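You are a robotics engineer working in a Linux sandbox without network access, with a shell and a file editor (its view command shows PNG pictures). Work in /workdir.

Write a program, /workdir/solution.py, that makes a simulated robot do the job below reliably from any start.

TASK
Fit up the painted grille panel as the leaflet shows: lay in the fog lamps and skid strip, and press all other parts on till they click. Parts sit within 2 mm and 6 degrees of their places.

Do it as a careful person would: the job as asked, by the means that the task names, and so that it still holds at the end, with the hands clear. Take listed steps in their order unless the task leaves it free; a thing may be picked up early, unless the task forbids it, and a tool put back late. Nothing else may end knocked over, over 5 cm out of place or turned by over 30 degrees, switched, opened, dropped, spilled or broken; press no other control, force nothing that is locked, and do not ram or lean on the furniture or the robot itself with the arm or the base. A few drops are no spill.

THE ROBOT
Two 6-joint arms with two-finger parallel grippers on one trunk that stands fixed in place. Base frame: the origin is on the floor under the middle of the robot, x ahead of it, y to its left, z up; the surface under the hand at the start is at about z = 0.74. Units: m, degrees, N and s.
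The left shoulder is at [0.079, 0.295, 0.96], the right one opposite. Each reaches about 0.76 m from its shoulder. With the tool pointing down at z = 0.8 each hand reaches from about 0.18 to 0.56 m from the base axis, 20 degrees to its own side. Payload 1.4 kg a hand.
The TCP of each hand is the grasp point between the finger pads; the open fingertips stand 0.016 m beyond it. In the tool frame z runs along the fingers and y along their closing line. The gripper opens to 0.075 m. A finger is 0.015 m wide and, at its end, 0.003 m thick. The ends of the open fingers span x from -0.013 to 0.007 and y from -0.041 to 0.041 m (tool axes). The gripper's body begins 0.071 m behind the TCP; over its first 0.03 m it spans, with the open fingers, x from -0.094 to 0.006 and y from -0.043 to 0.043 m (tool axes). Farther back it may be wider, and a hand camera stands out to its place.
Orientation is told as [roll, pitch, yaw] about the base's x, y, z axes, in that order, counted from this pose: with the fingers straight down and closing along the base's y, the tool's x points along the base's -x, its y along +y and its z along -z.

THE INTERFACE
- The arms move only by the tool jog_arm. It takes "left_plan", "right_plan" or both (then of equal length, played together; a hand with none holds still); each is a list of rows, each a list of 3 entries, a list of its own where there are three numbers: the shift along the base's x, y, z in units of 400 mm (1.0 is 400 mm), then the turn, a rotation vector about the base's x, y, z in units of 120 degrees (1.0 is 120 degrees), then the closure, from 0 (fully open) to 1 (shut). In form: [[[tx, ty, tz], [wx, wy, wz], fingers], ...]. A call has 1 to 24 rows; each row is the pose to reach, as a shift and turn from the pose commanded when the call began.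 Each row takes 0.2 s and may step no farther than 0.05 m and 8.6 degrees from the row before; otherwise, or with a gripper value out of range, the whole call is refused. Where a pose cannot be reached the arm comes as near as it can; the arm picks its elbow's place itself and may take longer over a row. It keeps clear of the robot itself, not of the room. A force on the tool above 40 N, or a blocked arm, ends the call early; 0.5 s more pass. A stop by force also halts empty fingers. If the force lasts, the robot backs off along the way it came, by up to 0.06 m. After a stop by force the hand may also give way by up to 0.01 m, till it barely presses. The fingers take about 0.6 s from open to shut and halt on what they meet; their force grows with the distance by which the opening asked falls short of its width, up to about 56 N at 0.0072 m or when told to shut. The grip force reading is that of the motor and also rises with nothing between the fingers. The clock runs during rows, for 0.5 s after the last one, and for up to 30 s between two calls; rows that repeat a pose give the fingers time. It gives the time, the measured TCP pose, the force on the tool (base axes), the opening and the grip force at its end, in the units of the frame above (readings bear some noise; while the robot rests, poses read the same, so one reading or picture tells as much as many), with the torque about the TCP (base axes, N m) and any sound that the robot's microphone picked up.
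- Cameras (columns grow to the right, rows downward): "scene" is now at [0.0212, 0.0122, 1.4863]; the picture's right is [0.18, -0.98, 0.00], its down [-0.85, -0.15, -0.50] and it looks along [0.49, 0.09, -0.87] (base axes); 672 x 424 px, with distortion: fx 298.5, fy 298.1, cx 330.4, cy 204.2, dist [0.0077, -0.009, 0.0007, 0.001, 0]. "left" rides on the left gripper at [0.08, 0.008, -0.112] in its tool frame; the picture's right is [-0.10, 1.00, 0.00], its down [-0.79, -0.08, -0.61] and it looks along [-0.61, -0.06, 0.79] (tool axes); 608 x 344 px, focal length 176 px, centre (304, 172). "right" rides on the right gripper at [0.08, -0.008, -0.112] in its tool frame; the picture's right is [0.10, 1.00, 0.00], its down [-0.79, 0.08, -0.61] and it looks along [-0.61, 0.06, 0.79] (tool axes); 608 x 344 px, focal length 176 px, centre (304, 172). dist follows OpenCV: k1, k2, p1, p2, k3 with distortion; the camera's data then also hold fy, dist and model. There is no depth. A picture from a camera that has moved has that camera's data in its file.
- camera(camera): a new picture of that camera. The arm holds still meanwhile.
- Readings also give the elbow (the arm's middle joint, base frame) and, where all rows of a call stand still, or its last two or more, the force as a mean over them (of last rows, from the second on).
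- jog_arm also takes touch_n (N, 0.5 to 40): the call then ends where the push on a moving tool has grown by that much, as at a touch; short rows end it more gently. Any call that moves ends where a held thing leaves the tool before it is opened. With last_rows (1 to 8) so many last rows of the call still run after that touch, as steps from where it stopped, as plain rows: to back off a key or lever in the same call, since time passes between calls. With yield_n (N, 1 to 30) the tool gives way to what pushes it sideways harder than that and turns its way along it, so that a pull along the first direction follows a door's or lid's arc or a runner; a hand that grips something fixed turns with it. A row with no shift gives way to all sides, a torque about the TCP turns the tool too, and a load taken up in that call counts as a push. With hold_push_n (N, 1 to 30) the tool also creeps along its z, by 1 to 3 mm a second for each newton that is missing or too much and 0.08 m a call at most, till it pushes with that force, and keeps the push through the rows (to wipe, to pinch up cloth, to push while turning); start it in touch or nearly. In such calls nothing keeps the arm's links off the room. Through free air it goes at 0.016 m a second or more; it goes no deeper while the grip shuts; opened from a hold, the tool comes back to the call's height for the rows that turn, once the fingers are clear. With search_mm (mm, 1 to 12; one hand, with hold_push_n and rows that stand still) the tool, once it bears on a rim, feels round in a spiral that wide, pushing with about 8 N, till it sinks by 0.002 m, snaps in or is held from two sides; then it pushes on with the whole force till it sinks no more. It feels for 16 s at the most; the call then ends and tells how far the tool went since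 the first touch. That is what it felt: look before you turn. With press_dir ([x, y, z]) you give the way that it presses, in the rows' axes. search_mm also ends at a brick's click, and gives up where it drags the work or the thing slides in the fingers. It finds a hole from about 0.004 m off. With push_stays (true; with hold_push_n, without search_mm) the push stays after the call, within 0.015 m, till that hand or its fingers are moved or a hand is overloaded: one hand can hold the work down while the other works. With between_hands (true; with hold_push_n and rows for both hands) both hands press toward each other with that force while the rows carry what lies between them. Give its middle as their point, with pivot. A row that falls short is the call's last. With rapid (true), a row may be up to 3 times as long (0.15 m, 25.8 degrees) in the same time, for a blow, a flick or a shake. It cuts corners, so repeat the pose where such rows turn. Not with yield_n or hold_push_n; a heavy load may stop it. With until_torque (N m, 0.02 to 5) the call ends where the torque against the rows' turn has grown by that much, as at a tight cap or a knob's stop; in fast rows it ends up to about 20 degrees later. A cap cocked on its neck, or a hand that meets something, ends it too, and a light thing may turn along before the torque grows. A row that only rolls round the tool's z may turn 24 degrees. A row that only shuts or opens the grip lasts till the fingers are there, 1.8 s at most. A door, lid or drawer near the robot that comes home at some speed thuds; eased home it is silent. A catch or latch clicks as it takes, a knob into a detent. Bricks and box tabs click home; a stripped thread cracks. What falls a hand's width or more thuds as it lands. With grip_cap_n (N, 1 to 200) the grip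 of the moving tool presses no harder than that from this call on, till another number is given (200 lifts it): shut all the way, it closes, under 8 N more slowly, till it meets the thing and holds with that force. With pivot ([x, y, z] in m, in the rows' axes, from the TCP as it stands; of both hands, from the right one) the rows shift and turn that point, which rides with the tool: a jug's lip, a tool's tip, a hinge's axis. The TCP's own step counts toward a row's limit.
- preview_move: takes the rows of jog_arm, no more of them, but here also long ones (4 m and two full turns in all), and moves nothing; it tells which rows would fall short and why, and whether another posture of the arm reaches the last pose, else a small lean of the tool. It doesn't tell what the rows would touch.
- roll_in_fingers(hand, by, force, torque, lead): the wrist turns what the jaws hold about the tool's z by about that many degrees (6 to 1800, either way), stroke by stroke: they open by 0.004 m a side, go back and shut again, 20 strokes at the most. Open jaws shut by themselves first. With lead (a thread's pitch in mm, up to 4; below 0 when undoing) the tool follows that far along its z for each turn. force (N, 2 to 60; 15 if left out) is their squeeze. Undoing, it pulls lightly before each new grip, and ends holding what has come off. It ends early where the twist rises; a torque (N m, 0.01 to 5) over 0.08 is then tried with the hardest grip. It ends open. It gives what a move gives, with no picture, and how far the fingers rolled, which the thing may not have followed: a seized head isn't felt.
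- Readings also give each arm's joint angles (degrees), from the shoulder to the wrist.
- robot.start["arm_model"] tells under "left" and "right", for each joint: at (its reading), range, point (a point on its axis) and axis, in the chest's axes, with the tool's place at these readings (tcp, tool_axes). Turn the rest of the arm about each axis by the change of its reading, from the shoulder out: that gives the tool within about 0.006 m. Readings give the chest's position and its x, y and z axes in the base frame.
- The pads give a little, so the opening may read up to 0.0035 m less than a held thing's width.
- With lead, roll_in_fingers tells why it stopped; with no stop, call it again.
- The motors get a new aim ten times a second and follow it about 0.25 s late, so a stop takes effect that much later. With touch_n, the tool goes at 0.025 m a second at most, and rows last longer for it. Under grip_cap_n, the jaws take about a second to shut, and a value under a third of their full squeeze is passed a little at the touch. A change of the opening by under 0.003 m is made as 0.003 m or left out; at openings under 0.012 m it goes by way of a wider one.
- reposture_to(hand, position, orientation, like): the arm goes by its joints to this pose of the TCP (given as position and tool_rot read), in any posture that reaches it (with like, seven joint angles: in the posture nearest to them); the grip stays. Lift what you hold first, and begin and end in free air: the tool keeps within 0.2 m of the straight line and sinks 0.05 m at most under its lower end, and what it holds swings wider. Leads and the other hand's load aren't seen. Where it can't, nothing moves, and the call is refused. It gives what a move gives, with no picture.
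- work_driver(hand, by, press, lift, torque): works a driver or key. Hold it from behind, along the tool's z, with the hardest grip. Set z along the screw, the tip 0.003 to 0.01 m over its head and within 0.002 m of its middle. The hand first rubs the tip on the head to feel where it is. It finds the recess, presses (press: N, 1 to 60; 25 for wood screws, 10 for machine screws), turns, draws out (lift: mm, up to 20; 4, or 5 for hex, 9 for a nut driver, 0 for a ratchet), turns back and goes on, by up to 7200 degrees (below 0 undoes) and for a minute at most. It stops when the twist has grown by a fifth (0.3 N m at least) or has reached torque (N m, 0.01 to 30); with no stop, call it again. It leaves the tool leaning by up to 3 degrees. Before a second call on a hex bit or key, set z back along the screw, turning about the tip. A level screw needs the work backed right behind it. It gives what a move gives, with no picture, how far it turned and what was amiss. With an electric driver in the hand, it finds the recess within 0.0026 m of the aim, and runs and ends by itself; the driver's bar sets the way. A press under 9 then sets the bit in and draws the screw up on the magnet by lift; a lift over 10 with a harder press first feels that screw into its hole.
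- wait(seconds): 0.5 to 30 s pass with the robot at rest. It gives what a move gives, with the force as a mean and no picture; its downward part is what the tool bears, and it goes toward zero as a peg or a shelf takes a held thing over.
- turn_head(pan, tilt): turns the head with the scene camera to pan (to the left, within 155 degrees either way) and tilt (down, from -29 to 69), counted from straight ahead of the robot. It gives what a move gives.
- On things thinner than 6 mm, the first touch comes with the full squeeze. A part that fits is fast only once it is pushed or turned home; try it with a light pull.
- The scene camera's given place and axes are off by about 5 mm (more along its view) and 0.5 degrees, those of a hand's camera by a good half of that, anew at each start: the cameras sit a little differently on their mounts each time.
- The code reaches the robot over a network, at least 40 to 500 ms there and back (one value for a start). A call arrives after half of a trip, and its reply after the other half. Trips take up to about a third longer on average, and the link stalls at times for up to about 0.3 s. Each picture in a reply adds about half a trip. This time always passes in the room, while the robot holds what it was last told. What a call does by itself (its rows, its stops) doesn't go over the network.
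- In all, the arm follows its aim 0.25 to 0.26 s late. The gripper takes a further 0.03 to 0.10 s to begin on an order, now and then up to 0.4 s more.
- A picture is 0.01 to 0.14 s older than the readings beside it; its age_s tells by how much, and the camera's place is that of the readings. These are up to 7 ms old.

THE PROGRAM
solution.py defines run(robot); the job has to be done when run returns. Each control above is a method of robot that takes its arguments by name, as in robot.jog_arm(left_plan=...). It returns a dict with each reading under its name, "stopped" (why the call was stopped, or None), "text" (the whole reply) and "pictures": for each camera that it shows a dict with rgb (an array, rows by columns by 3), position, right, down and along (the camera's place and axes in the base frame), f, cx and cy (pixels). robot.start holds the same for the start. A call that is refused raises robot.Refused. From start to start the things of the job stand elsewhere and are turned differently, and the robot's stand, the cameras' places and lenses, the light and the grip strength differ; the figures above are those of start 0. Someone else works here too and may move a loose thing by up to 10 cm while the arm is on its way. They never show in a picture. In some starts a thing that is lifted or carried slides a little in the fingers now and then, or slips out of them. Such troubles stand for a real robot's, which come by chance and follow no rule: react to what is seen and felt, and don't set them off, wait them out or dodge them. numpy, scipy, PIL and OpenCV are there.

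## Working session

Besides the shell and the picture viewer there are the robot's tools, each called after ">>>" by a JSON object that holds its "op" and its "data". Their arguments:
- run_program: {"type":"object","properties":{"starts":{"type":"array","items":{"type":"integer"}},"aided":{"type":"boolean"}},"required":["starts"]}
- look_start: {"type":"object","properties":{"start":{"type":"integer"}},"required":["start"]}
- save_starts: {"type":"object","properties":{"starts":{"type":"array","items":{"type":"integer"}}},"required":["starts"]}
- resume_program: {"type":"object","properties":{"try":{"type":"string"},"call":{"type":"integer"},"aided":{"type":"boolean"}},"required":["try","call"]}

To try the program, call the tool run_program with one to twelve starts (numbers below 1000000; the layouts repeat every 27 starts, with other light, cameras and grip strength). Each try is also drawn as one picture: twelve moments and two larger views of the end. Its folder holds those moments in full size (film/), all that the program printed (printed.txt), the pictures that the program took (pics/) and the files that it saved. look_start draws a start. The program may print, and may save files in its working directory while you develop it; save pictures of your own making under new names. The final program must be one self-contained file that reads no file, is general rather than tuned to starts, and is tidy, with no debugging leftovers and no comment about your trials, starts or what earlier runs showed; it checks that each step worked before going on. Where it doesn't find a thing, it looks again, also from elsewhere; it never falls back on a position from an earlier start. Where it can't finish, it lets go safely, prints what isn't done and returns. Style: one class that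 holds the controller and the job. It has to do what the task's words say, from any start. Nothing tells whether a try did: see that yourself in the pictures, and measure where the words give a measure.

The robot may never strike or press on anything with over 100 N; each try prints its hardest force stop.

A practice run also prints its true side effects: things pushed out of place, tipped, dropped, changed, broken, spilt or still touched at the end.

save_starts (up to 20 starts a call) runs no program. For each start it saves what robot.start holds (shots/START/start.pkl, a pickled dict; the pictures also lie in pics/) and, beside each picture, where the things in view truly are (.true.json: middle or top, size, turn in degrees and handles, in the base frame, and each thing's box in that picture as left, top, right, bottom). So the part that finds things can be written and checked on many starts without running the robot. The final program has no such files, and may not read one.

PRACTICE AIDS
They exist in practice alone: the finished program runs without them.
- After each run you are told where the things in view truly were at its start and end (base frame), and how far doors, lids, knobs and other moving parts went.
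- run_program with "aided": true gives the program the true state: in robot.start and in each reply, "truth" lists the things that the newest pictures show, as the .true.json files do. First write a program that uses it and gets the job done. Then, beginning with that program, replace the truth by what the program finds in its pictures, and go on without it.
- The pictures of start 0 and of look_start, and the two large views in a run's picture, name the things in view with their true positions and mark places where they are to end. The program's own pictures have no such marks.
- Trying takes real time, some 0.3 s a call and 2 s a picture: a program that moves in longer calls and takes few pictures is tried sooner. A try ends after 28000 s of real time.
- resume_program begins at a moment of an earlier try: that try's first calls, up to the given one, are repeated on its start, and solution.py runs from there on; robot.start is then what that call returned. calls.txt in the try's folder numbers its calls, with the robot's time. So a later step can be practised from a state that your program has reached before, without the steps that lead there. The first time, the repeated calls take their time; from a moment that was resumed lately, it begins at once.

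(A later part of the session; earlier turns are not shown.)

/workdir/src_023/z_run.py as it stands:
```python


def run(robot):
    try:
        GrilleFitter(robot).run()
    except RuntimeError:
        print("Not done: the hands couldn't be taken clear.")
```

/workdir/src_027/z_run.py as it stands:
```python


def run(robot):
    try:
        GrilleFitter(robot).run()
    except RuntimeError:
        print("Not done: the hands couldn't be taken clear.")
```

```bash
cd /workdir && cat src/f_job.py src/z_run.py | head -c 29000
```

```text
PARKED = {"left": shift(0.12, 0.56, 1.0) @ turn("z", 70 * DEG) @ FINGERS_DOWN,
          "right": shift(0.12, -0.56, 1.0) @ turn("z", -70 * DEG) @ FINGERS_DOWN}
HEAD_TURNS = [(0, 60), (-12, 55), (12, 64)]
EMPTY_GAP = 2 * MM
TIP_GIVE = 0.5 * MM
GRIP_SIGMA = [0.6, 0.3, 0.55, 0.5, 0.7, 0.7]
DIP_SPREAD = np.array([0.5, 1.6, 0]) * MM  # the jaws centre a part, so it is mostly off across their closing line
STIR_FORCES = np.array([(sideways * np.cos(angle), sideways * np.sin(angle), -3)
                        for angle, sideways in enumerate([0, *np.linspace(0.7, 1.7, 19), 0.8, 0])])


class GrilleFitter:
    """The controller and the job. A step that fails raises RuntimeError and is tried again from a fresh look."""

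    def __init__(self, robot):
        self.robot = robot
        self.arms = [SimpleNamespace(name=name, belief=new_belief(STATE_SIGMA), joints=np.zeros(6), play=0.0, moves=0,
                                     opening=WIDEST, held=None, parked=False) for name in SHOULDER]
        self.ground, self.table = np.zeros(MAP_SIZE, np.float32), np.zeros(MAP_SIZE, bool)
        self.unseen, self.room = np.ones(MAP_SIZE), make_room([], self.ground, self.table, [])
        self.panel, self.head_error, self.doubted, self.attempt = None, None, None, ("head", shift())
        self.sightings, self.loose, self.fitted, self.blocks, self.failures, self.clicks = [], [], [], [], [], 0
        self.note(robot.start)
        for arm in self.arms:
            arm.belief.mean[GIVE], arm.command = GIVE_MEAN, arm.reading
            arm.mount = inverse(arm.reading) @ read_picture(robot.start["pictures"][arm.name]).pose

    # Moving

    def call(self, control, **arguments):
        """Uses one of the robot's controls, and counts the parts that are heard to click home or come off."""
        try:
            reply = getattr(self.robot, control)(**arguments)
        except self.robot.Refused as refusal:
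            raise RuntimeError(f"{control} was refused ({refusal})") from None
        self.clicks += len(re.findall(r"\bsnap\b", reply["text"])) - len(re.findall(r"\bpop\b", reply["text"]))
        return reply

    def note(self, reply):
        for arm in self.arms:
            reading = shift(*reply[arm.name + "_position"])
            reading[:3, :3] = Rotation.from_euler("xyz", reply[arm.name + "_tool_rot"], degrees=True).as_matrix()
            self.follow(arm, reading @ FINGERS_DOWN)
            arm.gap, arm.force = reply[arm.name + "_gripper_width"], np.array(reply[arm.name + "_wrist_force"])

    def follow(self, arm, reading):
        joints = backward(inverse(SHOULDER[arm.name]) @ reading)
        step = joints - arm.joints
        arm.reading, arm.joints, arm.play = reading, joints, np.clip(arm.play - step[0] / GIVE_MEAN[0], -1, 1)
        keep = np.exp(-norm(step) / 0.6 - min(10 * norm(step), 0.03))
        stretched = 1 + max(50 - joints[2] / DEG, 0) / 8
        loosen(arm.belief, LOCAL, LOCAL_SIGMA * stretched * np.sqrt(1 - keep**2), keep)

    def tool(self, arm, states=None):
        return true_tool(arm, arm.belief.mean if states is None else states, arm.joints)

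    def command(self, arm, poses):
        rows = [[(step[:3] / 0.4).tolist(), (step[3:] / DEG / 120).tolist(), float(max(1 - arm.opening / WIDEST, 0))]
                for step in difference(np.array(poses), arm.command)]
        reply = self.call("jog_arm", **{arm.name + "_plan": rows})
        self.note(reply)
        arm.parked, arm.command = False, poses[-1]
        return reply

    def jog(self, arm, goals, speed):
        """Commands a list of poses; raises if the arm is stopped on the way."""
        poses = [arm.command]
        for goal in goals:
            step = to_vector(inverse(poses[-1]) @ goal)
            count = int(max(5 * norm(step[:3]) / speed, norm(step[3:]) / (8 * DEG))) + 1
            poses += list(poses[-1] @ to_pose(np.outer(np.arange(1, count + 1) / count, step)))
        for first in range(1, len(poses), 24):
            reply = self.command(arm, poses[first:first + 24])
            if "robot's body" in reply["text"]:
                self.command(arm, [shift(0.025, 0, 0.02) @ arm.command] * 3)
            if reply["stopped"] or "out of reach" in reply["text"]:
                arm.command, arm.moves = arm.reading, 0
                raise RuntimeError(f"the {arm.name} arm was held up ({reply['stopped'] or 'out of reach'})")

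    def steer(self, arm, waypoints, speed):
        """Goes through joint readings, leading each joint by its friction. Returns how far off the tool ends."""
        lead = np.clip(backward(inverse(SHOULDER[arm.name]) @ arm.command) - arm.joints, -FRICTION, FRICTION)
        waypoints, commands = limited(waypoints), []
        for last, joints in zip([arm.joints, *waypoints], waypoints):
            sliding = FRICTION * np.sign(joints - last)
            lead = sliding + (lead - sliding) * np.exp(-np.abs(joints - last) / (0.15 * DEG))
            commands.append(SHOULDER[arm.name] @ forward(joints + lead))
        commands = np.array(commands + commands[-1:] * 2)
        self.jog(arm, shift(x=np.maximum(4 * MM - platform_gap(apply(commands, whole_hand(arm.gap))), 0)) @ commands, speed)
        return difference(arm.reading, SHOULDER[arm.name] @ forward(waypoints[-1]))

    def go(self, arm, *tools, speed=0.06):
        """Takes the tool along straight lines through poses in the room. Returns how far off it ends."""
        route = [self.tool(arm)]
        for tool in tools:
            step = to_vector(inverse(route[-1]) @ tool)
            count = int(6 * norm(step[:3]) / speed) + 1
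            route += list(route[-1] @ to_pose(np.outer(np.arange(1, count + 1) / count, step)))
        return self.steer(arm, joints_for(arm, np.array(route[1:])), 0.2)[:3]

    def settle(self, arm, tool, tolerance):
        """Goes to a pose more exactly than friction allows in one move."""
        lead, error = np.zeros(3), difference(self.tool(arm), tool)[:3]
        for _ in range(6):
            if norm(error) < tolerance:
                break
            error = self.go(arm, shift(*lead) @ tool) + lead
            lead -= 0.6 * np.clip(error, -4 * MM, 4 * MM)

    def set_jaws(self, arm, opening):
        arm.opening = opening
        self.jog(arm, [arm.command] * 5, 0.2)

    def rise(self, arm, height):
        self.go(arm, shift(z=height) @ self.tool(arm))

    def touch_down(self, arm, tool):
        """Lowers the tool a little past a pose, and farther if need be, until something bears it."""
        for beyond in (6 * MM, 11 * MM, 17 * MM, 24 * MM):
            if self.go(arm, backed_off(tool, -beyond), speed=0.04)[2] > 3.2 * MM:
                return
        raise RuntimeError(f"the {arm.name} hand met nothing on its way down")

    def press(self, arm):
        """Bears straight down, harder each time, until there is a click. Then eases off the same way."""
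        rest, clicks = arm.joints, self.clicks
        give = yielding(rest)[2]
        most = 0.21 / norm((forward(rest - give) - forward(rest))[:3, 3])
        for force in np.unique(np.minimum([12, 19, 24, 28, 31, 34], most)):
            aim = arm.joints - force * give
            self.jog(arm, [SHOULDER[arm.name] @ forward(aim)] * 3, 0.08)
            if self.clicks > clicks or norm(arm.force) > 30:
                break
        self.jog(arm, SHOULDER[arm.name] @ forward(np.linspace(aim, rest, 5)), 0.12)

    def travel(self, arm, tool):
        for other in self.arms:
            if other is not arm:
                self.park(other)
        self.attempt = arm.name, tool
        self.cross(arm, joints_for(arm, tool))

    def park(self, arm):
        if not arm.parked:
            self.cross(arm, backward(inverse(SHOULDER[arm.name]) @ PARKED[arm.name]))
            arm.parked = True

    def cross(self, arm, goal):
        """Up, across and down to a posture, drawing the arm in or out if something tall stands in the way."""
        count = int(np.abs((goal - arm.joints) * [1.5, 1, 1, 1, 1, 1]).max() / (6 * DEG)) + 2
        direct = true_tool(arm, arm.belief.mean, np.linspace(arm.joints, goal, count))
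        points = whole_hand(arm.gap)
        if arm.held:
            points = np.vstack([points, apply(self.in_hand(arm), arm.held.kind.shape.points[::5])])
        inward = unit((SHOULDER[arm.name] - direct)[:, :2, 3]) * np.minimum(3 * np.sin(np.linspace(0, np.pi, count)), 1)[:, None]
        routes = []
        for pull in (0, -0.04, 0.04, -0.08, 0.08, -0.14, 0.14, 0.2) if count > 3 else (0,):
            route = shift(*(pull * inward).T) @ direct
            level = (route[:, 2, 3] - clearance(self.room.coarse, apply(route, points))).max() + 0.02
            route[:, 2, 3] = np.maximum(route[:, 2, 3], min(level, 0.87))
            joints = limited(joints_for(arm, route))
            swept = apply(true_tool(arm, arm.belief.mean, joints), points)
            cramped, blocked = np.maximum(0.015 - platform_gap(swept), 0), clearance(self.room.coarse, swept) < 0
            routes.append((abs(pull) + np.sum(20 * cramped + blocked), joints))
        joints = min(routes, key=lambda entry: entry[0])[1]
        descent = joints[-1] + np.outer([0, 0, 0.1, 0.5, 1], goal - joints[-1])
        error = self.steer(arm, np.vstack([joints[:1], joints, descent]), 0.12 if arm.held else 0.22)
        # The robot doesn't tell which pose it was last commanded; moves through free air show it.
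        arm.moves += 1
        arm.command = nudged(arm.command, arm.command[:3, 3], error / min(arm.moves, 6))

    # Seeing

    def take_picture(self, camera):
        return read_picture(self.call("camera", camera=camera)["pictures"][camera])

    def hand_bodies(self, arm):
        return [(FINGERS[side], shift(y=side * arm.gap / 2)) for side in FINGERS] + [(PALM, shift())]

    def fixed_bodies(self):
        return [(PANEL, self.panel)] + bodies_of(self.fitted)

    def camera(self, arm, states):
        return self.tool(arm, states) @ arm.mount @ to_pose(states[..., MOUNT])

    def in_view(self, arm, leaving_out):
        """The bodies that may hide something from a hand's camera, in its frame."""
        if arm.held:
            arm.held.pose = self.part_pose(arm)
        parts = without(self.fitted + self.loose + [arm.held], [None, *leaving_out])
        return moved(inverse(self.camera(arm, arm.belief.mean)), moved(self.tool(arm), self.hand_bodies(arm)) + bodies_of(parts))

    def look(self, arm):
        """Takes a picture with a hand's camera and learns from the panel in it where the hand truly is."""
        picture = self.take_picture(arm.name)
        self.follow(arm, picture.pose @ inverse(arm.mount))
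        marks = [part for part in self.fitted if WOOD not in part.kind.shape.colours]
        least_share = 0.5
        for doubt, least_length in ((0, 30), (0.25, 90)):
            belief = deepcopy(arm.belief)
            for block in (OFFSETS, BASE):
                loosen(belief, block, doubt * STATE_SIGMA[block], 1)
            fit = trace(picture, belief, lambda states: inverse(self.camera(arm, states)),
                        [(PANEL, self.panel)] + bodies_of(marks), self.in_view(arm, marks))
            picture.placed = (fit.share > least_share and fit.length > least_length
                              and fit.surprise < min(3 + fit.length / 60, 14 * fit.share - 4))
            if picture.placed:
                arm.belief = fit
                break
            least_share = np.clip(fit.share + 0.25, 0.6, 0.75)
        picture.pose = self.camera(arm, arm.belief.mean)
        return picture

    def attend(self, arm, pose, about, sigma):
        """Starts a new estimate of the pose of a part: in the room or, if it is held, in the tool's frame."""
        arm.focus = pose, about
        loosen(arm.belief, PART, np.multiply(sigma, [MM, MM, MM, DEG, DEG, DEG]))

    def in_hand(self, arm, states=None):
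        return nudged(*arm.focus, (arm.belief.mean if states is None else states)[..., PART])

    def part_pose(self, arm, states=None):
        return self.tool(arm, states) @ self.in_hand(arm, states) if arm.held else self.in_hand(arm, states)

    def sight(self, arm, part):
        """Learns from a new picture where the attended part is against the hand. Returns whether it may be there."""
        picture = self.look(arm)
        others = self.in_view(arm, [part]) + [(PANEL, inverse(picture.pose) @ self.panel)]
        fit = trace(picture, arm.belief, lambda states: inverse(self.camera(arm, states)) @ self.part_pose(arm, states),
                    [(part.kind.shape, shift())], others)
        if fit.share > 0.4 and fit.surprise < 8 * fit.share:
            arm.belief = fit
        part.pose = self.part_pose(arm)
        return fit.share > 0.35 or fit.length <= 10 * fit.share

    def calibrate(self, arm):
        """Finds the hand's camera against its fingers, then the arm's errors from views of the panel."""
        side = np.sign(SHOULDER[arm.name][1, 3])
        centre = apply(self.panel, [-0.1 * side, -0.03, 0])
        centre[0] = min(centre[0], 0.45)
        bearing = heading(centre - SHOULDER[arm.name][:3, 3])
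        self.travel(arm, shift(0.4, 0.42 * side, 0.86) @ turn("y", 10 * DEG) @ FINGERS_DOWN)
        for opening in (WIDEST, 0.025):
            self.set_jaws(arm, opening)
            fit = trace(self.take_picture(arm.name), arm.belief,
                        lambda states: inverse(arm.mount @ to_pose(states[..., MOUNT])), self.hand_bodies(arm), [])
            if fit.share > 0.5:
                arm.belief = fit
        placed = 0
        for yaw, pitch, height in ((0, -10, 0.11), (70, -10, 0.08), (30, -32, 0.08), (-40, -5, 0.08), (0, 0, 0.13)):
            self.travel(arm, shift(*centre) @ shift(z=height) @ turn("z", bearing + side * yaw * DEG)
                        @ turn("y", pitch * DEG) @ FINGERS_DOWN)
            placed += self.look(arm).placed
            if placed == 4:
                break
        if placed < 2:
            raise RuntimeError(f"the {arm.name} hand's camera doesn't find the panel")

    def take_stock(self, leaving_out=None):
        """Decides which sighting is which part, and maps all that may be in the way."""
        self.loose = identify(self.sightings, [kind for kind in LEAFLET for _ in self.open_seats(kind)])
        parts = self.loose + [matches[0] for matches in others_than(self.sightings, self.loose) if matches[0].worth > 0.3]
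        bodies = self.fixed_bodies() + self.blocks + bodies_of(without(parts, [leaving_out]))
        self.room = make_room(bodies, self.ground, self.table, self.failures)

    def notice(self, picture, hiding=()):
        """Brings the sightings up to date with a picture."""
        view = lay_out(picture, [*self.fixed_bodies(), (PLATFORM, shift()), *hiding])
        view.bulky = set_aside_bulky(view)
        view.present &= ~grown(self.ground > 0, 6 * MM)
        found = find_things(view, [kind for kind in LEAFLET if self.open_seats(kind)])
        self.sightings = merge_sightings(self.sightings, found, view)
        self.unseen *= np.where(view.scanned, np.where(grown(view.present, 0.015), 0.4, 0.04), 1)
        self.take_stock()
        return view

    def survey(self):
        """Looks over the table from the head, with both arms out of the way."""
        for arm in self.arms:
            self.park(arm)
        pan, tilt = HEAD_TURNS[len(self.failures) % len(HEAD_TURNS)]
        self.call("turn_head", pan=pan, tilt=tilt)
        picture = self.take_picture("scene")
        if self.panel is None:
            self.panel, self.head_error = find_panel(picture)
        picture.pose, self.unseen[:], self.ground[:] = picture.pose @ self.head_error, 1, 0
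        view = self.notice(picture)
        self.blocks = find_block(view) or self.blocks
        self.ground, self.table = np.float32((TABLE_Z + 0.25) * view.bulky), ~grown(~view.table, 0.02)
        self.take_stock()

    def view_spots(self, spots, weights, arms, doubted=()):
        """Takes a hand's camera over some spots. Doubted parts count only if they are seen anew."""
        self.sightings = others_than(self.sightings, doubted)
        self.take_stock()
        arm, tool = plan_view(arms, self.room, spots, weights)
        self.travel(arm, tool)
        return self.notice(self.look(arm), moved(self.tool(arm), self.hand_bodies(arm)))

    def missing(self, kind):
        """Whether a kind is still to be found. A slat's length is only sure once all slats are told apart."""
        return any(self.open_seats(other) and not of_kind(self.loose, other) for other in (SLATS if kind in SLATS else [kind]))

    def look_for(self, kind):
        """Looks with the hands' cameras wherever the table has been seen least, until a part of a kind turns up."""
        spots = MAP_POINTS[::8, ::8]
        for _ in range(3 if of_kind(self.loose, kind) else 10):
            likely = (grown(self.table, 0.07) & (self.room.coarse < TABLE_Z + MM))[::8, ::8] & (reach_to(spots) < LONGEST_REACH) & (spots[..., 0] > 0.16)
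            self.view_spots(spots[likely], self.unseen[::8, ::8][likely], self.arms)
            if not self.missing(kind):
                return

    # Handling

    def choose(self, parts, stopover=None):
        """Plans the next carry for whichever of some like parts and whichever of their seats go together best."""
        options = []
        for part in parts:
            self.take_stock(part)
            options += [(plan_carry(self.arms, self.room, part, seat, stopover=False), seat) for seat in self.open_seats(part.kind)]
        plan, seat = min(options, key=lambda option: (option[0].cost, option[0].reach))
        self.take_stock(plan.part)
        # Half-hidden slats may be mistaken for one another, so one of them is first laid out in the open.
        unsure = [kind for kind in SLATS if self.open_seats(kind) and not any(part.whole for part in of_kind(self.loose, kind))]
        return plan_carry(self.arms, self.room, plan.part, seat, plan.part.kind in unsure[1:] or stopover)

    def single_out(self, kind, fetched=None):
        """Finds a part of a kind, makes sure of it from close by, and returns the plan for it.

        fetched: an earlier sighting of the very part that is wanted, if it is only to be brought nearer.
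        """
        surveyed = False
        for _ in range(7):
            if (self.missing(kind) or fetched and len(of_kind(self.loose, kind)) < len(kind.seats)) and not surveyed:
                self.survey()
                surveyed = True
            if self.missing(kind):
                self.look_for(kind)
            parts = of_kind(self.loose, kind)
            if not parts:
                break
            plan = self.choose([nearest(parts, fetched)] if fetched else parts)
            extent = np.array([max(kind.length, kind.width), kind.width, 0]) / 2 + 0.02
            spots = apply(shift(*middle(plan.part)[:2], TABLE_Z + 0.01) @ turn("z", heading(plan.part.pose[:, 0])),
                          [extent * (x, y, 0) for x in (-1, -0.5, 0, 0.5, 1) for y in (-1, 0, 1)])
            view = self.view_spots(spots, np.ones(len(spots)), [plan.arm] if plan.cost < 200 else self.arms, [plan.part])
            seen = [part for part in of_kind(self.loose, kind)
                    if part.eye is view.eye and (part.whole or norm(middle(part) - middle(plan.part)) < 8 * MM)]
            if seen:
                return self.choose([nearest(seen, plan.part)], bool(fetched) or None)
            self.failures.append(self.attempt)
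        raise RuntimeError(f"no {kind.name} is in sight")

    def awkward(self, plan):
        """Whether a grip is out of reach, slants badly, or has no room beside the part."""
        grasp, spare = plan.part.pose @ plan.approach, (7 if plan.part.kind.length > 0.1 else 2) * MM
        return (plan.cost > 400 or abs(grasp[2, 1]) > 0.37
                or clearance(self.room.fine, apply(grasp, finger_points(plan.width + spare))) < 0)

    def shove(self, part, arm, route):
        self.set_jaws(arm, 0)
        self.take_stock()
        self.travel(arm, shift(z=0.03) @ route[0])
        self.look(arm)
        for height in (0.02, 0):
            self.settle(arm, shift(z=height) @ route[0], 1.5 * MM)
        self.go(arm, *route[1:], speed=0.03)
        part.pose = route[2] @ inverse(route[1]) @ part.pose
        clear = route[0] @ inverse(route[1]) @ route[2]
        self.go(arm, shift(z=3 * MM) @ clear, shift(z=0.03) @ clear)

    def get_at(self, kind, fetched=None):
        """Returns the plan for a part, after sliding the part clear if it is awkward to grip where it lies."""
        plan = self.single_out(kind, fetched)
        for _ in range(4):
            shove = self.awkward(plan) and plan_shove(self.arms, self.room, plan.part)
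            if not shove:
                break
            self.shove(plan.part, *shove)
            plan = self.single_out(kind, fetched and plan.part)
        if np.isinf(plan.cost):
            raise RuntimeError(f"the {kind.name} is out of reach")
        return plan

    def astride(self, plan):
        """The pose in which the open fingers stand round a part. If they slant, the lower one gets more room."""
        grasp = plan.part.pose @ plan.approach
        return grasp @ shift(y=-4 * MM * grasp[2, 1])

    def hover(self, plan, height):
        """The pose over a part from which the fingers come down round it."""
        grasp = self.astride(plan)
        return backed_off(grasp, height - clearance(self.room.coarse, apply(grasp, fingertips(plan.width + 6 * MM))))

    def feel_table(self, arm, floor):
        """Touches the table to learn the hand's height. Returns whether it got down to it."""
        self.touch_down(arm, floor)
        tips = whole_hand(arm.gap)
        tip = tips[apply(self.tool(arm), tips)[:, 2].argmin()]
        fit = adjust(arm.belief, lambda states: apply(self.tool(arm, states), tip)[:, 2:] + TIP_GIVE - TABLE_Z, 0.4 * MM)
        roomy = clearance(self.room.fine, apply(floor, finger_points(arm.gap + 8 * MM) * [1.3, 1, 1])) > 0
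        reached = fit.surprise < 3.5 or roomy and lowest(self.tool(arm), tips) < TABLE_Z + 7 * MM
        if reached:
            arm.belief = fit
        return reached

    def straddle(self, plan):
        """Lowers the open fingers round a part and, where the hand has room for it, feels the table with them."""
        arm, part, drift = plan.arm, plan.part, np.zeros(2)
        for _ in range(3):
            if not self.sight(arm, part) and self.doubted != len(self.fitted):
                self.doubted = len(self.fitted)  # once is enough: chrome may show no outline from here
                raise RuntimeError(f"the {part.kind.name} isn't where it was seen")
            grasp = self.astride(plan)
            floor = shift(*-drift) @ backed_off(grasp, TABLE_Z - lowest(grasp, whole_hand(arm.gap)))
            self.settle(arm, shift(*-drift) @ self.hover(plan, 0.004), (arm.gap - plan.width) / 5)
            if clearance(self.room.coarse, apply(floor, HAND_POINTS)) < 0.9 * HEADROOM:
                self.settle(arm, backed_off(grasp, max(floor[2, 3] - grasp[2, 3], 0)), 1.3 * MM)
            elif self.feel_table(arm, floor):
                loosen(arm.belief, PART, [2.5 * MM, 2.5 * MM, 0, 0, 0, 0], 1)
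                self.sight(arm, part)
            short = difference(self.tool(arm), grasp)[2]
            if short < 3 * MM:
                return
            drift += 0.5 * difference(self.tool(arm), backed_off(grasp, short))[:2]
            self.go(arm, self.hover(plan, 0.01))
        raise RuntimeError(f"the fingers don't get round the {part.kind.name}")

    def pick(self, plan):
        arm, part, kind = plan.arm, plan.part, plan.part.kind
        low = shift(z=-0.01) @ part.pose @ plan.approach
        spares = [spare for spare in (9 * MM, 12 * MM, 16 * MM)
                  if clearance(self.room.fine, apply(low, finger_points(plan.width + spare + 4 * MM))) > 0]
        self.set_jaws(arm, plan.width + max(spares, default=6 * MM))
        self.take_stock()
        self.travel(arm, self.hover(plan, 0.011))
        yaw_doubt = 8 if part.tilt else 0.3 / kind.length if kind.length else 0
        self.attend(arm, part.pose, middle(part), [3.5, 3.5, 0, 0, 0, yaw_doubt])
        self.straddle(plan)
        grasp = part.pose @ plan.approach
        deeper = min(lowest(grasp, fingertips(plan.width)) - TABLE_Z, 4 * MM) if plan.seat is None else 0
        self.settle(arm, grasp @ shift(z=deeper), 1.3 * MM)
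        self.set_jaws(arm, 0)
        if arm.gap < EMPTY_GAP or abs(arm.gap + MM - plan.width) > (1.8 * MM if plan.seat is not None else 0.025):
            raise RuntimeError(f"the fingers missed the {kind.name}")
        slip = to_vector(shift(*-PAD) @ inverse(self.tool(arm)) @ grasp @ shift(*PAD))
        upright = self.tool(arm)[2, :3]
        squaring = np.append([0, 0, 0], 0.6 * upright[1] * np.cross([0, 1, 0], upright))  # slanting jaws tip what they grip
        arm.held, self.sightings = part, others_than(self.sightings, [part])
        self.take_stock()
        self.attend(arm, nudged(inverse(plan.grip), PAD, slip * [1, 0, 1, 0, 1, 0] + squaring * (plan.seat is None)), PAD, GRIP_SIGMA)
        if plan.seat is not None:
            self.sight(arm, part)
        arm.taken_from = self.part_pose(arm)
        self.rise(arm, 0.015)

    def check_grip(self, arm):
        """Makes sure that the part is still held, and looks where the hand is. Returns whether the panel was seen."""
        if arm.gap < EMPTY_GAP:
            raise RuntimeError(f"the {arm.held.kind.name} slipped out of the fingers")
        return self.look(arm).placed

    def holding_at(self, arm, pose, height=0.0):
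        return shift(z=height) @ pose @ inverse(self.in_hand(arm))

    def let_go(self, arm):
        arm.held = None
        self.set_jaws(arm, arm.gap + 0.009)
        self.rise(arm, 0.035)

    def put_down(self, arm, pose):
        part = arm.held
        self.travel(arm, self.holding_at(arm, pose, 0.02))
        self.check_grip(arm)
        self.touch_down(arm, self.holding_at(arm, pose))
        self.rise(arm, 0.5 * MM)
        part.pose = shift(*difference(self.part_pose(arm), pose)[:2]) @ pose
        self.let_go(arm)
        self.sightings.append([part])
        self.take_stock()

    def dip(self, arm, pose):
        """Sets the held part down at a pose, stirs it round under a light push and bears down. Returns how far off it is."""
        kind = arm.held.kind
        heights = kind.stub + np.array([4, 3, -2]) * MM
        lift = max(heights[0] - difference(self.part_pose(arm), pose)[2], 0)
        self.go(arm, shift(z=lift) @ self.tool(arm), *self.holding_at(arm, pose, heights), speed=0.035)
        rim = joints_for(arm, self.holding_at(arm, pose, heights[-1]))
        give = yielding(rim, self.in_hand(arm)[:3, 3])
        push = max((16 if kind in SLATS else 11) * MM / (give[2] ** 2 @ STIFFNESS), 4)
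        self.steer(arm, rim + np.vstack([STIR_FORCES, np.linspace(STIR_FORCES[-1], [0, 0, -push], 3)]) @ give, 0.2)
        self.check_grip(arm)
        return difference(self.part_pose(arm), pose)

    def slide_in(self, arm, pose):
        """Slides the held strip to and fro, low end first. Returns whether the ends of its recess stop it."""
        places = [to_vector(inverse(pose) @ self.part_pose(arm))]
        for along in np.copysign(1, places[0][4]) * np.array([0.02, -0.024, 0.02]):
            self.go(arm, *[self.holding_at(arm, pose @ shift(x), -6 * MM) for x in (0, along)])
            self.check_grip(arm)
            places.append(to_vector(inverse(pose) @ self.part_pose(arm)))
            if len(places) > 2 and abs(places[-1][0] - places[-2][0]) < 3.5 * MM:
                return True
        return False

    def sink_in(self, arm, pose, lenience):
        """Pushes a held part that has begun to go in on down. Returns whether it is then in its seat."""
        kind, first = arm.held.kind, difference(self.part_pose(arm), pose)
        if first[2] > 0.9 * kind.stub or kind is SKID_STRIP and not self.slide_in(arm, pose):
            return False
        self.go(arm, shift(z=-difference(self.part_pose(arm), pose)[2] - 2 * MM) @ self.tool(arm), speed=0.035)
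        self.check_grip(arm)
        errors = np.array([first, difference(self.part_pose(arm), pose)])
        deep = errors[:, 2].min() < 0.35 * kind.stub * lenience
        centred = np.abs(errors[:, :2] @ unit(self.tool(arm)[:2, 1])).max() < 2.2 * MM * lenience
        return norm(errors[1, :2]) < 6.5 * MM and (kind is SKID_STRIP or deep and centred)

    def insert(self, plan):
        """Dips the held part at its seat, and at points round it, until it sinks in."""
        arm, kind, clicks = plan.arm, plan.part.kind, self.clicks
        self.travel(arm, self.holding_at(arm, plan.end, kind.stub + 0.016))
        self.check_grip(arm)
        self.go(arm, self.holding_at(arm, plan.end, kind.stub + 0.005))
        if not self.check_grip(arm):
            raise RuntimeErro
```

```bash
cd /workdir && sed -n '/def insert/,$p' src/f_job.py; cat src/z_run.py
```

```text
    def insert(self, plan):
        """Dips the held part at its seat, and at points round it, until it sinks in."""
        arm, kind, clicks = plan.arm, plan.part.kind, self.clicks
        self.travel(arm, self.holding_at(arm, plan.end, kind.stub + 0.016))
        self.check_grip(arm)
        self.go(arm, self.holding_at(arm, plan.end, kind.stub + 0.005))
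        if not self.check_grip(arm):
            raise RuntimeError(f"the seat of the {kind.name} isn't in sight")
        drift = 0.3 * difference(self.part_pose(arm), plan.end) * [1, 1, 0, 0, 0, 1]
        closing, unloaded = turn("z", heading(self.tool(arm)[:, 1])), arm.belief
        for dip in range(14):
            arm.belief = deepcopy(unloaded)
            aim = shift(*apply(closing, DIP_SPREAD * dip**0.5 * turn("z", 2.4 * dip)[:3, 1])) @ plan.end
            error = self.dip(arm, nudged(aim, aim[:3, 3], -drift))
            drift += 0.2 * error * [1, 1, 0, 0, 0, 1] / max(norm(error[:2]) / (4 * MM), 1)
            if self.sink_in(arm, plan.end, 1 + 0.05 * dip) or self.clicks > clicks:
                return
        raise RuntimeError(f"the {kind.name} doesn't go in")

    def click_due(self):
        return self.clicks < sum(part.kind.clicks for part in self.fitted)

    def push_home(self, part):
        opening = 0.047 if part.kind is LAMP_RING else 0.0
        self.take_stock()
        arm, tool = plan_press(self.arms, self.room, part, opening)
        self.set_jaws(arm, opening)
        self.travel(arm, shift(z=0.014) @ tool)
        self.look(arm)
        self.settle(arm, shift(z=0.009) @ tool, 2 * MM)
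        self.touch_down(arm, tool)
        self.press(arm)
        self.rise(arm, 0.02)
        if self.click_due():
            self.report(f"the {part.kind.name} didn't click")

    def take_back(self, plan):
        """Grips the last part again in its seat, just as it was held when it went in."""
        arm = plan.arm
        self.set_jaws(arm, plan.width + 0.011)
        self.travel(arm, shift(z=0.025) @ plan.left_at)
        self.look(arm)
        for height in (0.015, 0):
            self.settle(arm, shift(z=height) @ plan.left_at, 1.3 * MM)
        self.set_jaws(arm, 0)
        arm.held = self.fitted.pop()
        self.attend(arm, inverse(plan.grip), PAD, GRIP_SIGMA)
        self.take_stock()

    # The job

    def open_seats(self, kind):
        taken = [part.pose for part in of_kind(self.fitted, kind)]
        return [seat for seat in self.panel @ kind.seats if not any(np.allclose(seat, pose) for pose in taken)]

    def far_parts(self):
        """The parts that will be hard to get at once the panel is fitted up. Some may be hidden behind it."""
        for side in (-1, 1):
            spots = apply(self.panel, [(side * x, y, TABLE_Z - PANEL_Z) for x in np.linspace(0, 0.24, 9) for y in (0.13, 0.15)])
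            self.view_spots(spots, np.ones(len(spots)), self.arms)
        seated = [(kind.shape, seat) for kind in LEAFLET for seat in self.open_seats(kind)]
        room = make_room(self.fixed_bodies() + seated, self.ground, self.table, [])
        return [part for part in self.loose if trouble_to_grip(self.arms, room, part, part.pose[None]) > 110]

    def fetch(self, part):
        plan = self.get_at(part.kind, part)
        self.pick(plan)
        self.put_down(plan.arm, plan.end)

    def lay_in(self, kind):
        """Takes one part of a kind to a seat, putting it down for a better grip on the way if need be."""
        for _ in range(4):
            plan = self.get_at(kind)
            self.pick(plan)
            if plan.seat is not None:
                self.insert(plan)
                plan.part.pose, plan.left_at, plan.arm.held = plan.seat, self.tool(plan.arm), None
                self.fitted.append(plan.part)
                return plan
            self.put_down(plan.arm, plan.end)
        raise RuntimeError(f"the {kind.name} can't be gripped as its seat needs")

    def free_hands(self):
        for arm in self.arms:
            if arm.held and arm.gap > EMPTY_GAP:
                self.rise(arm, 0.03)
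                self.put_down(arm, arm.taken_from)
            elif not arm.parked:
                self.let_go(arm)
        self.take_stock()

    def report(self, trouble):
        """Tells of a mishap, and keeps the pose that led to it so that the next plan avoids it."""
        print(f"Trouble: {trouble}.")
        self.failures.append(self.attempt)

    def persist(self, step, *arguments):
        """Does a step, trying again in another way after each mishap."""
        for attempt in range(6):
            try:
                if attempt:
                    self.free_hands()
                return step(*arguments)
            except (RuntimeError, ValueError) as trouble:
                self.report(trouble)
        raise RuntimeError("too many mishaps")

    def fit(self, kind):
        """Lays a part in and presses it home. One that won't click is taken out and laid in anew."""
        for _ in range(3):
            plan = self.persist(self.lay_in, kind)
            self.persist(self.free_hands)
            for _ in range(2):
                if self.click_due():
                    self.persist(self.push_home, plan.part)
            if not self.click_due():
                return
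            self.persist(self.take_back, plan)
            self.persist(self.free_hands)
        raise RuntimeError(f"the {kind.name} doesn't click")

    def run(self):
        try:
            self.persist(self.survey)
            for arm in self.arms:
                self.persist(self.calibrate, arm)
            for part in self.persist(self.far_parts):
                try:
                    self.persist(self.fetch, part)
                except RuntimeError:
                    self.persist(self.free_hands)
            for kind in LEAFLET:
                for _ in kind.seats:
                    self.fit(kind)
        except RuntimeError:
            self.persist(self.free_hands)
            names = [kind.name for kind in LEAFLET for _ in kind.seats]
            print("Not done:", ", ".join(names[len(self.fitted) - self.click_due():]))
        for arm in self.arms:
            self.persist(self.park, arm)


def run(robot):
    try:
        GrilleFitter(robot).run()
    except RuntimeError:
        print("Not done: the hands couldn't be taken clear.")
```

```bash
cd /workdir && cat src/e_finding.py
```

```text
# Finding things. A picture is laid out on the map, and shapes are matched against what differs from the table.

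SMALLEST_PATCH = 80 * MM**2 / MAP_CELL**2
UNSEEN_EVIDENCE = np.float32(-0.05)


def patches_of(mask):
    """The cells of each connected patch that is large enough to matter."""
    _, labels, sizes, _ = cv2.connectedComponentsWithStats(np.uint8(mask))
    return [np.argwhere(labels == label) for label in range(1, len(sizes)) if sizes[label, 4] > SMALLEST_PATCH]


def mask_of(cells):
    mask = np.zeros(MAP_SIZE, bool)
    mask[tuple(cells.T)] = True
    return mask


def hull_of(patches):
    hull = np.zeros(MAP_SIZE, np.uint8)
    cv2.fillConvexPoly(hull, cv2.convexHull(np.int32(np.vstack(patches)[:, ::-1])), 1)
    return hull > 0


def lay_out(picture, bodies):
    """How much each cell of the map speaks for each colour (1) or for bare table (-1), where the table is in sight.

    bodies: what is known to hide the table, the panel first.
    """
    points = apply(inverse(picture.pose), MAP_POINTS)
    pixels = project(picture, points)
    flat = (np.indices(picture.rgb.shape[1::-1]).T[::2, ::2] - picture.middle) / picture.focal
    rays = unit(np.dstack([flat, np.ones(flat.shape[:2])]))
    hidden = np.isfinite(cast(moved(inverse(picture.pose), bodies), rays.reshape(-1, 3))[0]).reshape(rays.shape[:2])
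    steep = norm(points) < 1.8 * (picture.pose[2, 3] - TABLE_Z)
    seen = steep & in_frame(picture, pixels) & ~grown(sample(np.float32(hidden), pixels / 2) > 0.3, 3 * MM)
    view = sample(picture.rgb, pixels)
    light = view.mean(-1)
    warmth = (view[..., 0] - view[..., 2]) / (view[..., 0] + view[..., 2] + 20)
    wood = ~grown(~seen | (warmth < 0.2) | (light < 60), 7 * MM)
    stretches, panel = patches_of(wood), np.column_stack(map_cells(apply(bodies[0][1], PANEL.corners)))
    table = hull_of([panel] + [cells for cells in stretches if len(cells) > 0.06 * max(map(len, stretches))])
    scanned, seen = seen, seen & table
    if wood.any():
        light, warmth = light / np.median(light[wood]), warmth / np.median(warmth[wood])
    present = np.clip(np.maximum((0.55 - warmth) / 0.2, (0.62 - 0.25 * warmth - light) / 0.12), -1, 1)
    blue, dark, pale = np.clip([-4 * warmth - 0.4, (0.7 - light) / 0.3, (light - 0.7) / 0.3], 0, 1)
    fits = [np.full(MAP_SIZE, 0.3), 1.5 * dark - 0.5 - 0.5 * blue, 1.3 * np.maximum(blue, 0.7 * pale) - 0.3,
            1 - 0.8 * dark - blue, 2 * pale - 1 - blue, 0.9 - blue]
    evidence = np.float32([np.where(present > 0, present * fit, present) for fit in fits])
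    evidence[BLACK] = np.maximum(evidence[BLACK], np.clip((0.56 - light) / 0.2, -1, 0.4) - blue)
    evidence[CHROME] = np.maximum(evidence[CHROME], cv2.dilate(evidence[CHROME], np.ones((3, 3))) - 0.6)
    return SimpleNamespace(evidence=np.where(seen, evidence, UNSEEN_EVIDENCE), seen=seen, scanned=scanned, table=table,
                           present=~grown(~grown(seen & (present > 0), 2 * MM), 2 * MM), light=light,
                           picture=picture, eye=picture.pose[:3, 3])


def score_of(match):
    return match.score


def match_shape(view, evidence, cells, kind, tilt, yaw):
    """The best place among some cells for a part that lies in this way, with how well it explains them."""
    pose = lying(kind, *MAP_POINTS[tuple((cells.min(0) + cells.max(0)) // 2)][:2], yaw, tilt)
    solids, fallen = [apply(pose, solid) - view.eye for solid in kind.shape.solids], tilt in kind.falls
    colours = np.where(fallen & (kind.shape.colours == WOOD), BLUE, kind.shape.colours)
    shadows = [(view.eye[:2] + s[:, :2] * (TABLE_Z - view.eye[2]) / s[:, 2:] - MAP_CORNER) / MAP_CELL for s in solids]
    corner = np.floor(np.vstack(shadows).min(0)).astype(int)
    template = np.full(np.int32(np.vstack(shadows).max(0) - corner + 2), 255, np.uint8)
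    for index in np.argsort([-norm(solid.mean(0)) for solid in solids]):
        corners = shadows[index] - corner - 0.5 * unit(shadows[index] - shadows[index].mean(0))
        cv2.fillConvexPoly(template, cv2.convexHull(np.int32(16 * corners[:, ::-1])), int(colours[index]), shift=4)
    extent = np.ptp(cells, axis=0)
    play = np.minimum(np.maximum(extent, template.shape - extent) // 2, 80) + 8
    window = np.ix_(*(np.arange(corner[k] - play[k], corner[k] + play[k] + template.shape[k]) % MAP_SIZE[k] for k in (0, 1)))
    scores = sum(cv2.matchTemplate(evidence[colour][window], np.float32(template == colour), cv2.TM_CCORR) for colour in set(colours))
    offset = np.unravel_index(scores.argmax(), scores.shape) - play
    covered = (np.argwhere(template < 255) + corner + offset) % MAP_SIZE
    seen = view.seen[tuple(covered.T)]
    return SimpleNamespace(kind=kind, tilt=tilt, yaw=yaw, fallen=fallen, pose=shift(*offset * MAP_CELL) @ pose, covered=covered,
                           score=scores.max() * (0.9 * seen.mean() if fallen else 1),
                           quality=scores.max() / ((seen & (template[template < 255] != WOOD)).sum() + 10))


def outline_shown(picture, match):
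    """How well a picture bears out the outline of a match."""
    fit = trace(picture, new_belief([2 * MM, 2 * MM, MM, 0, 0, 6 * DEG]),
                lambda states: inverse(picture.pose) @ nudged(match.pose, middle(match), states), [(match.kind.shape, shift())], [])
    return fit.share * fit.length


def match_patch(view, cells, kinds):
    """For each kind of part, its best match with a patch of cells or some of it; the best of these comes first."""
    evidence = np.where(view.seen & ~grown(mask_of(cells), 4 * MM), np.float32(-1), view.evidence)
    evidence[WOOD] = np.maximum(evidence[WOOD], 0)
    angles = np.arange(0, 180, 0.5) * DEG
    across = np.column_stack([-np.sin(angles), np.cos(angles)]) @ cells.T
    direction = angles[np.argmax([np.square(np.convolve(np.bincount(np.int32(4 * (row - row.min()))), np.ones(12))).sum()
                                  for row in across])]
    matches = []
    for kind in [kind for kind in kinds if kind.width * max(kind.width, kind.length) < 6 * len(cells) * MAP_CELL**2]:
        ways = []
        for tilt in [*kind.tilts, *kind.falls]:
            yaws = np.arange(0, 360, 20) if tilt else np.arange(0, 180, 15) if 0 < kind.length < 0.1 else [0]
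            rough = max((match_shape(view, evidence, cells, kind, tilt, direction + yaw * DEG) for yaw in yaws), key=score_of)
            yaws = rough.yaw + np.arange(-4, 5) * 0.8 * MM / kind.shape.radius
            ways.append(max((match_shape(view, evidence, cells, kind, tilt, yaw) for yaw in yaws), key=score_of))
        usual = [way for way in ways if way.quality > 0.5 and not way.fallen] or ways[:1]
        usual = max(usual, key=lambda way: len(usual) > 1 and outline_shown(view.picture, way))
        matches.append(max([usual, *ways[len(kind.tilts):]], key=score_of))
    return sorted(matches, key=score_of, reverse=True)


def set_aside_bulky(view):
    """The cells that bulky things take up. They count as unseen from here on; what only borders on them doesn't."""
    bulky = np.zeros(MAP_SIZE, bool)
    for cells in patches_of(view.present):
        area, sides = len(cells) * MAP_CELL**2, np.multiply(cv2.minAreaRect(np.int32(cells))[1], MAP_CELL)
        if area > min(max(0.006, 0.6 * sides.prod(), 0.045 * sides.max()), 0.03):
            core = ~grown(~mask_of(cells), 0.03)
            body = mask_of(cells) & grown(core, 0.043 if core.any() else np.inf)
            # A smaller patch may be just the label of a carton that has the colour of the table.
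            bulky |= cv2.dilate(np.uint8(body), np.ones((15, 75) if area < 0.02 else (1, 1))) > 0
            view.seen &= ~body
    view.present &= ~bulky
    view.evidence[:, ~view.seen] = UNSEEN_EVIDENCE
    return bulky


def find_things(view, kinds):
    """The sightings on the table, each a list of what it may be."""
    sightings, solid = [], ~grown(view.evidence[WOOD] <= 0, 2.5 * MM)
    bridged = view.present | grown(view.present, 0.025) & ~view.seen
    patches = [cells[view.present[tuple(cells.T)]] for cells in patches_of(bridged)]
    while patches:
        cells = patches.pop()
        likely = len(cells) > SMALLEST_PATCH and solid[tuple(cells.T)].any() and reach_to(MAP_POINTS[tuple(cells.T)]).min() < LONGEST_REACH
        matches = match_patch(view, cells, kinds) if likely else []
        if matches and matches[0].quality > 0.3:
            best = matches[0]
            taken = grown(hull_of([best.covered]), 4 * MM)
            rest = mask_of(cells) & ~taken
            if len(cells) - rest.sum() > 0.8 * SMALLEST_PATCH:
                round_it = grown(taken, 3 * MM) & ~taken
                whole = view.seen[taken | grown(mask_of(cells), 4 * MM) & grown(taken, 0.025)].mean() > 0.985
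                merit = best.quality - view.evidence[:, round_it][1:].max(0).mean()
                for match in matches:
                    match.whole, match.eye, match.worth = whole, view.eye, merit - 0.35 + 3 * (match.score / best.score - 1)
                sightings.append(matches)
                patches += patches_of(rest)
    return sightings


def identify(sightings, kinds):
    """The parts that the sightings most likely are, given that each entry of kinds is there once."""
    worths = [[max([0] + [match.worth for match in matches if match.kind is kind]) for kind in kinds] for matches in sightings]
    pairs = zip(*linear_sum_assignment(np.reshape(worths, (len(sightings), len(kinds))), maximize=True))
    return [match for row, column in pairs for match in sightings[row]
            if match.kind is kinds[column] and match.worth == worths[row][column]]


def without(things, unwanted):
    return [thing for thing in things if not any(thing is other for other in unwanted)]


def others_than(sightings, parts):
    return [matches for matches in sightings if len(without(matches, parts)) == len(matches)]


def of_kind(parts, kind):
    return [part for part in parts if part.kind is kind]


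def bodies_of(parts):
    return [(part.kind.shape, part.pose) for part in parts]


def middle(part):
    return apply(part.pose, part.kind.shape.centre)


def nearest(parts, other):
    return min(parts, key=lambda part: norm(middle(part) - middle(other)))


def overlap(part, other):
    """Whether two sightings are of the same thing."""
    first, second = (apply(p.pose, p.kind.shape.centre + np.outer(np.linspace(-0.3, 0.3, 15), [p.kind.length, 0, 0]))
                     for p in (part, other))
    return norm(first[:, None, :2] - second[:, :2]).min() < 0.008 + 0.3 * (part.kind.width + other.kind.width)


def merge_sightings(known, found, view):
    """What is known after a new view. Of two sightings of a thing, the fuller or else the closer one counts."""
    def rank(match):
        return match.whole, match.eye[2] < 1.3 if match.whole else match.score

    def gone(match):
        on_it, round_it = (map_cells(apply(match.pose, scale * match.kind.shape.points)) for scale in (1, 1.3))
        return view.seen[round_it].all() and view.present[on_it].mean() < 0.4 and not any(overlap(new[0], match) for new in found)

    better = [new for new in found if not any(overlap(new[0], old[0]) and rank(old[0]) > rank(new[0]) for old in known)]
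    return better + [old for old in known if not gone(old[0]) and not any(overlap(new[0], old[0]) for new in better)]


def find_block(view):
    """The wooden block, which shows only by its four holes, as a list of bodies."""
    grain = cv2.blur(np.abs(view.light - cv2.blur(view.light, (21, 21))), (21, 21))
    spots = cv2.morphologyEx(view.light, cv2.MORPH_BLACKHAT, np.ones((9, 9))) - 4 * grain
    spots = cv2.dilate(spots * view.seen, np.ones((3, 3)))
    matches = []
    for yaw in np.arange(0, 90, 3) * DEG:
        holes = np.zeros((49, 49), np.uint8)
        holes[tuple(np.int32(24.5 + 32 * MM / MAP_CELL * turn("z", yaw + np.arange(45, 360, 90) * DEG)[:, :2, 0].T))] = 1
        _, score, _, (column, row) = cv2.minMaxLoc(cv2.erode(spots, holes))
        matches.append((score, yaw, row, column))
    score, yaw, row, column = max(matches)
    top = MAP_POINTS[row, column] + (view.eye - MAP_POINTS[row, column]) * BLOCK.height / (view.eye[2] - TABLE_Z)
    return [(BLOCK.shape, lying(BLOCK, *top[:2], yaw, 0.0))] if score > 0.02 else []
```

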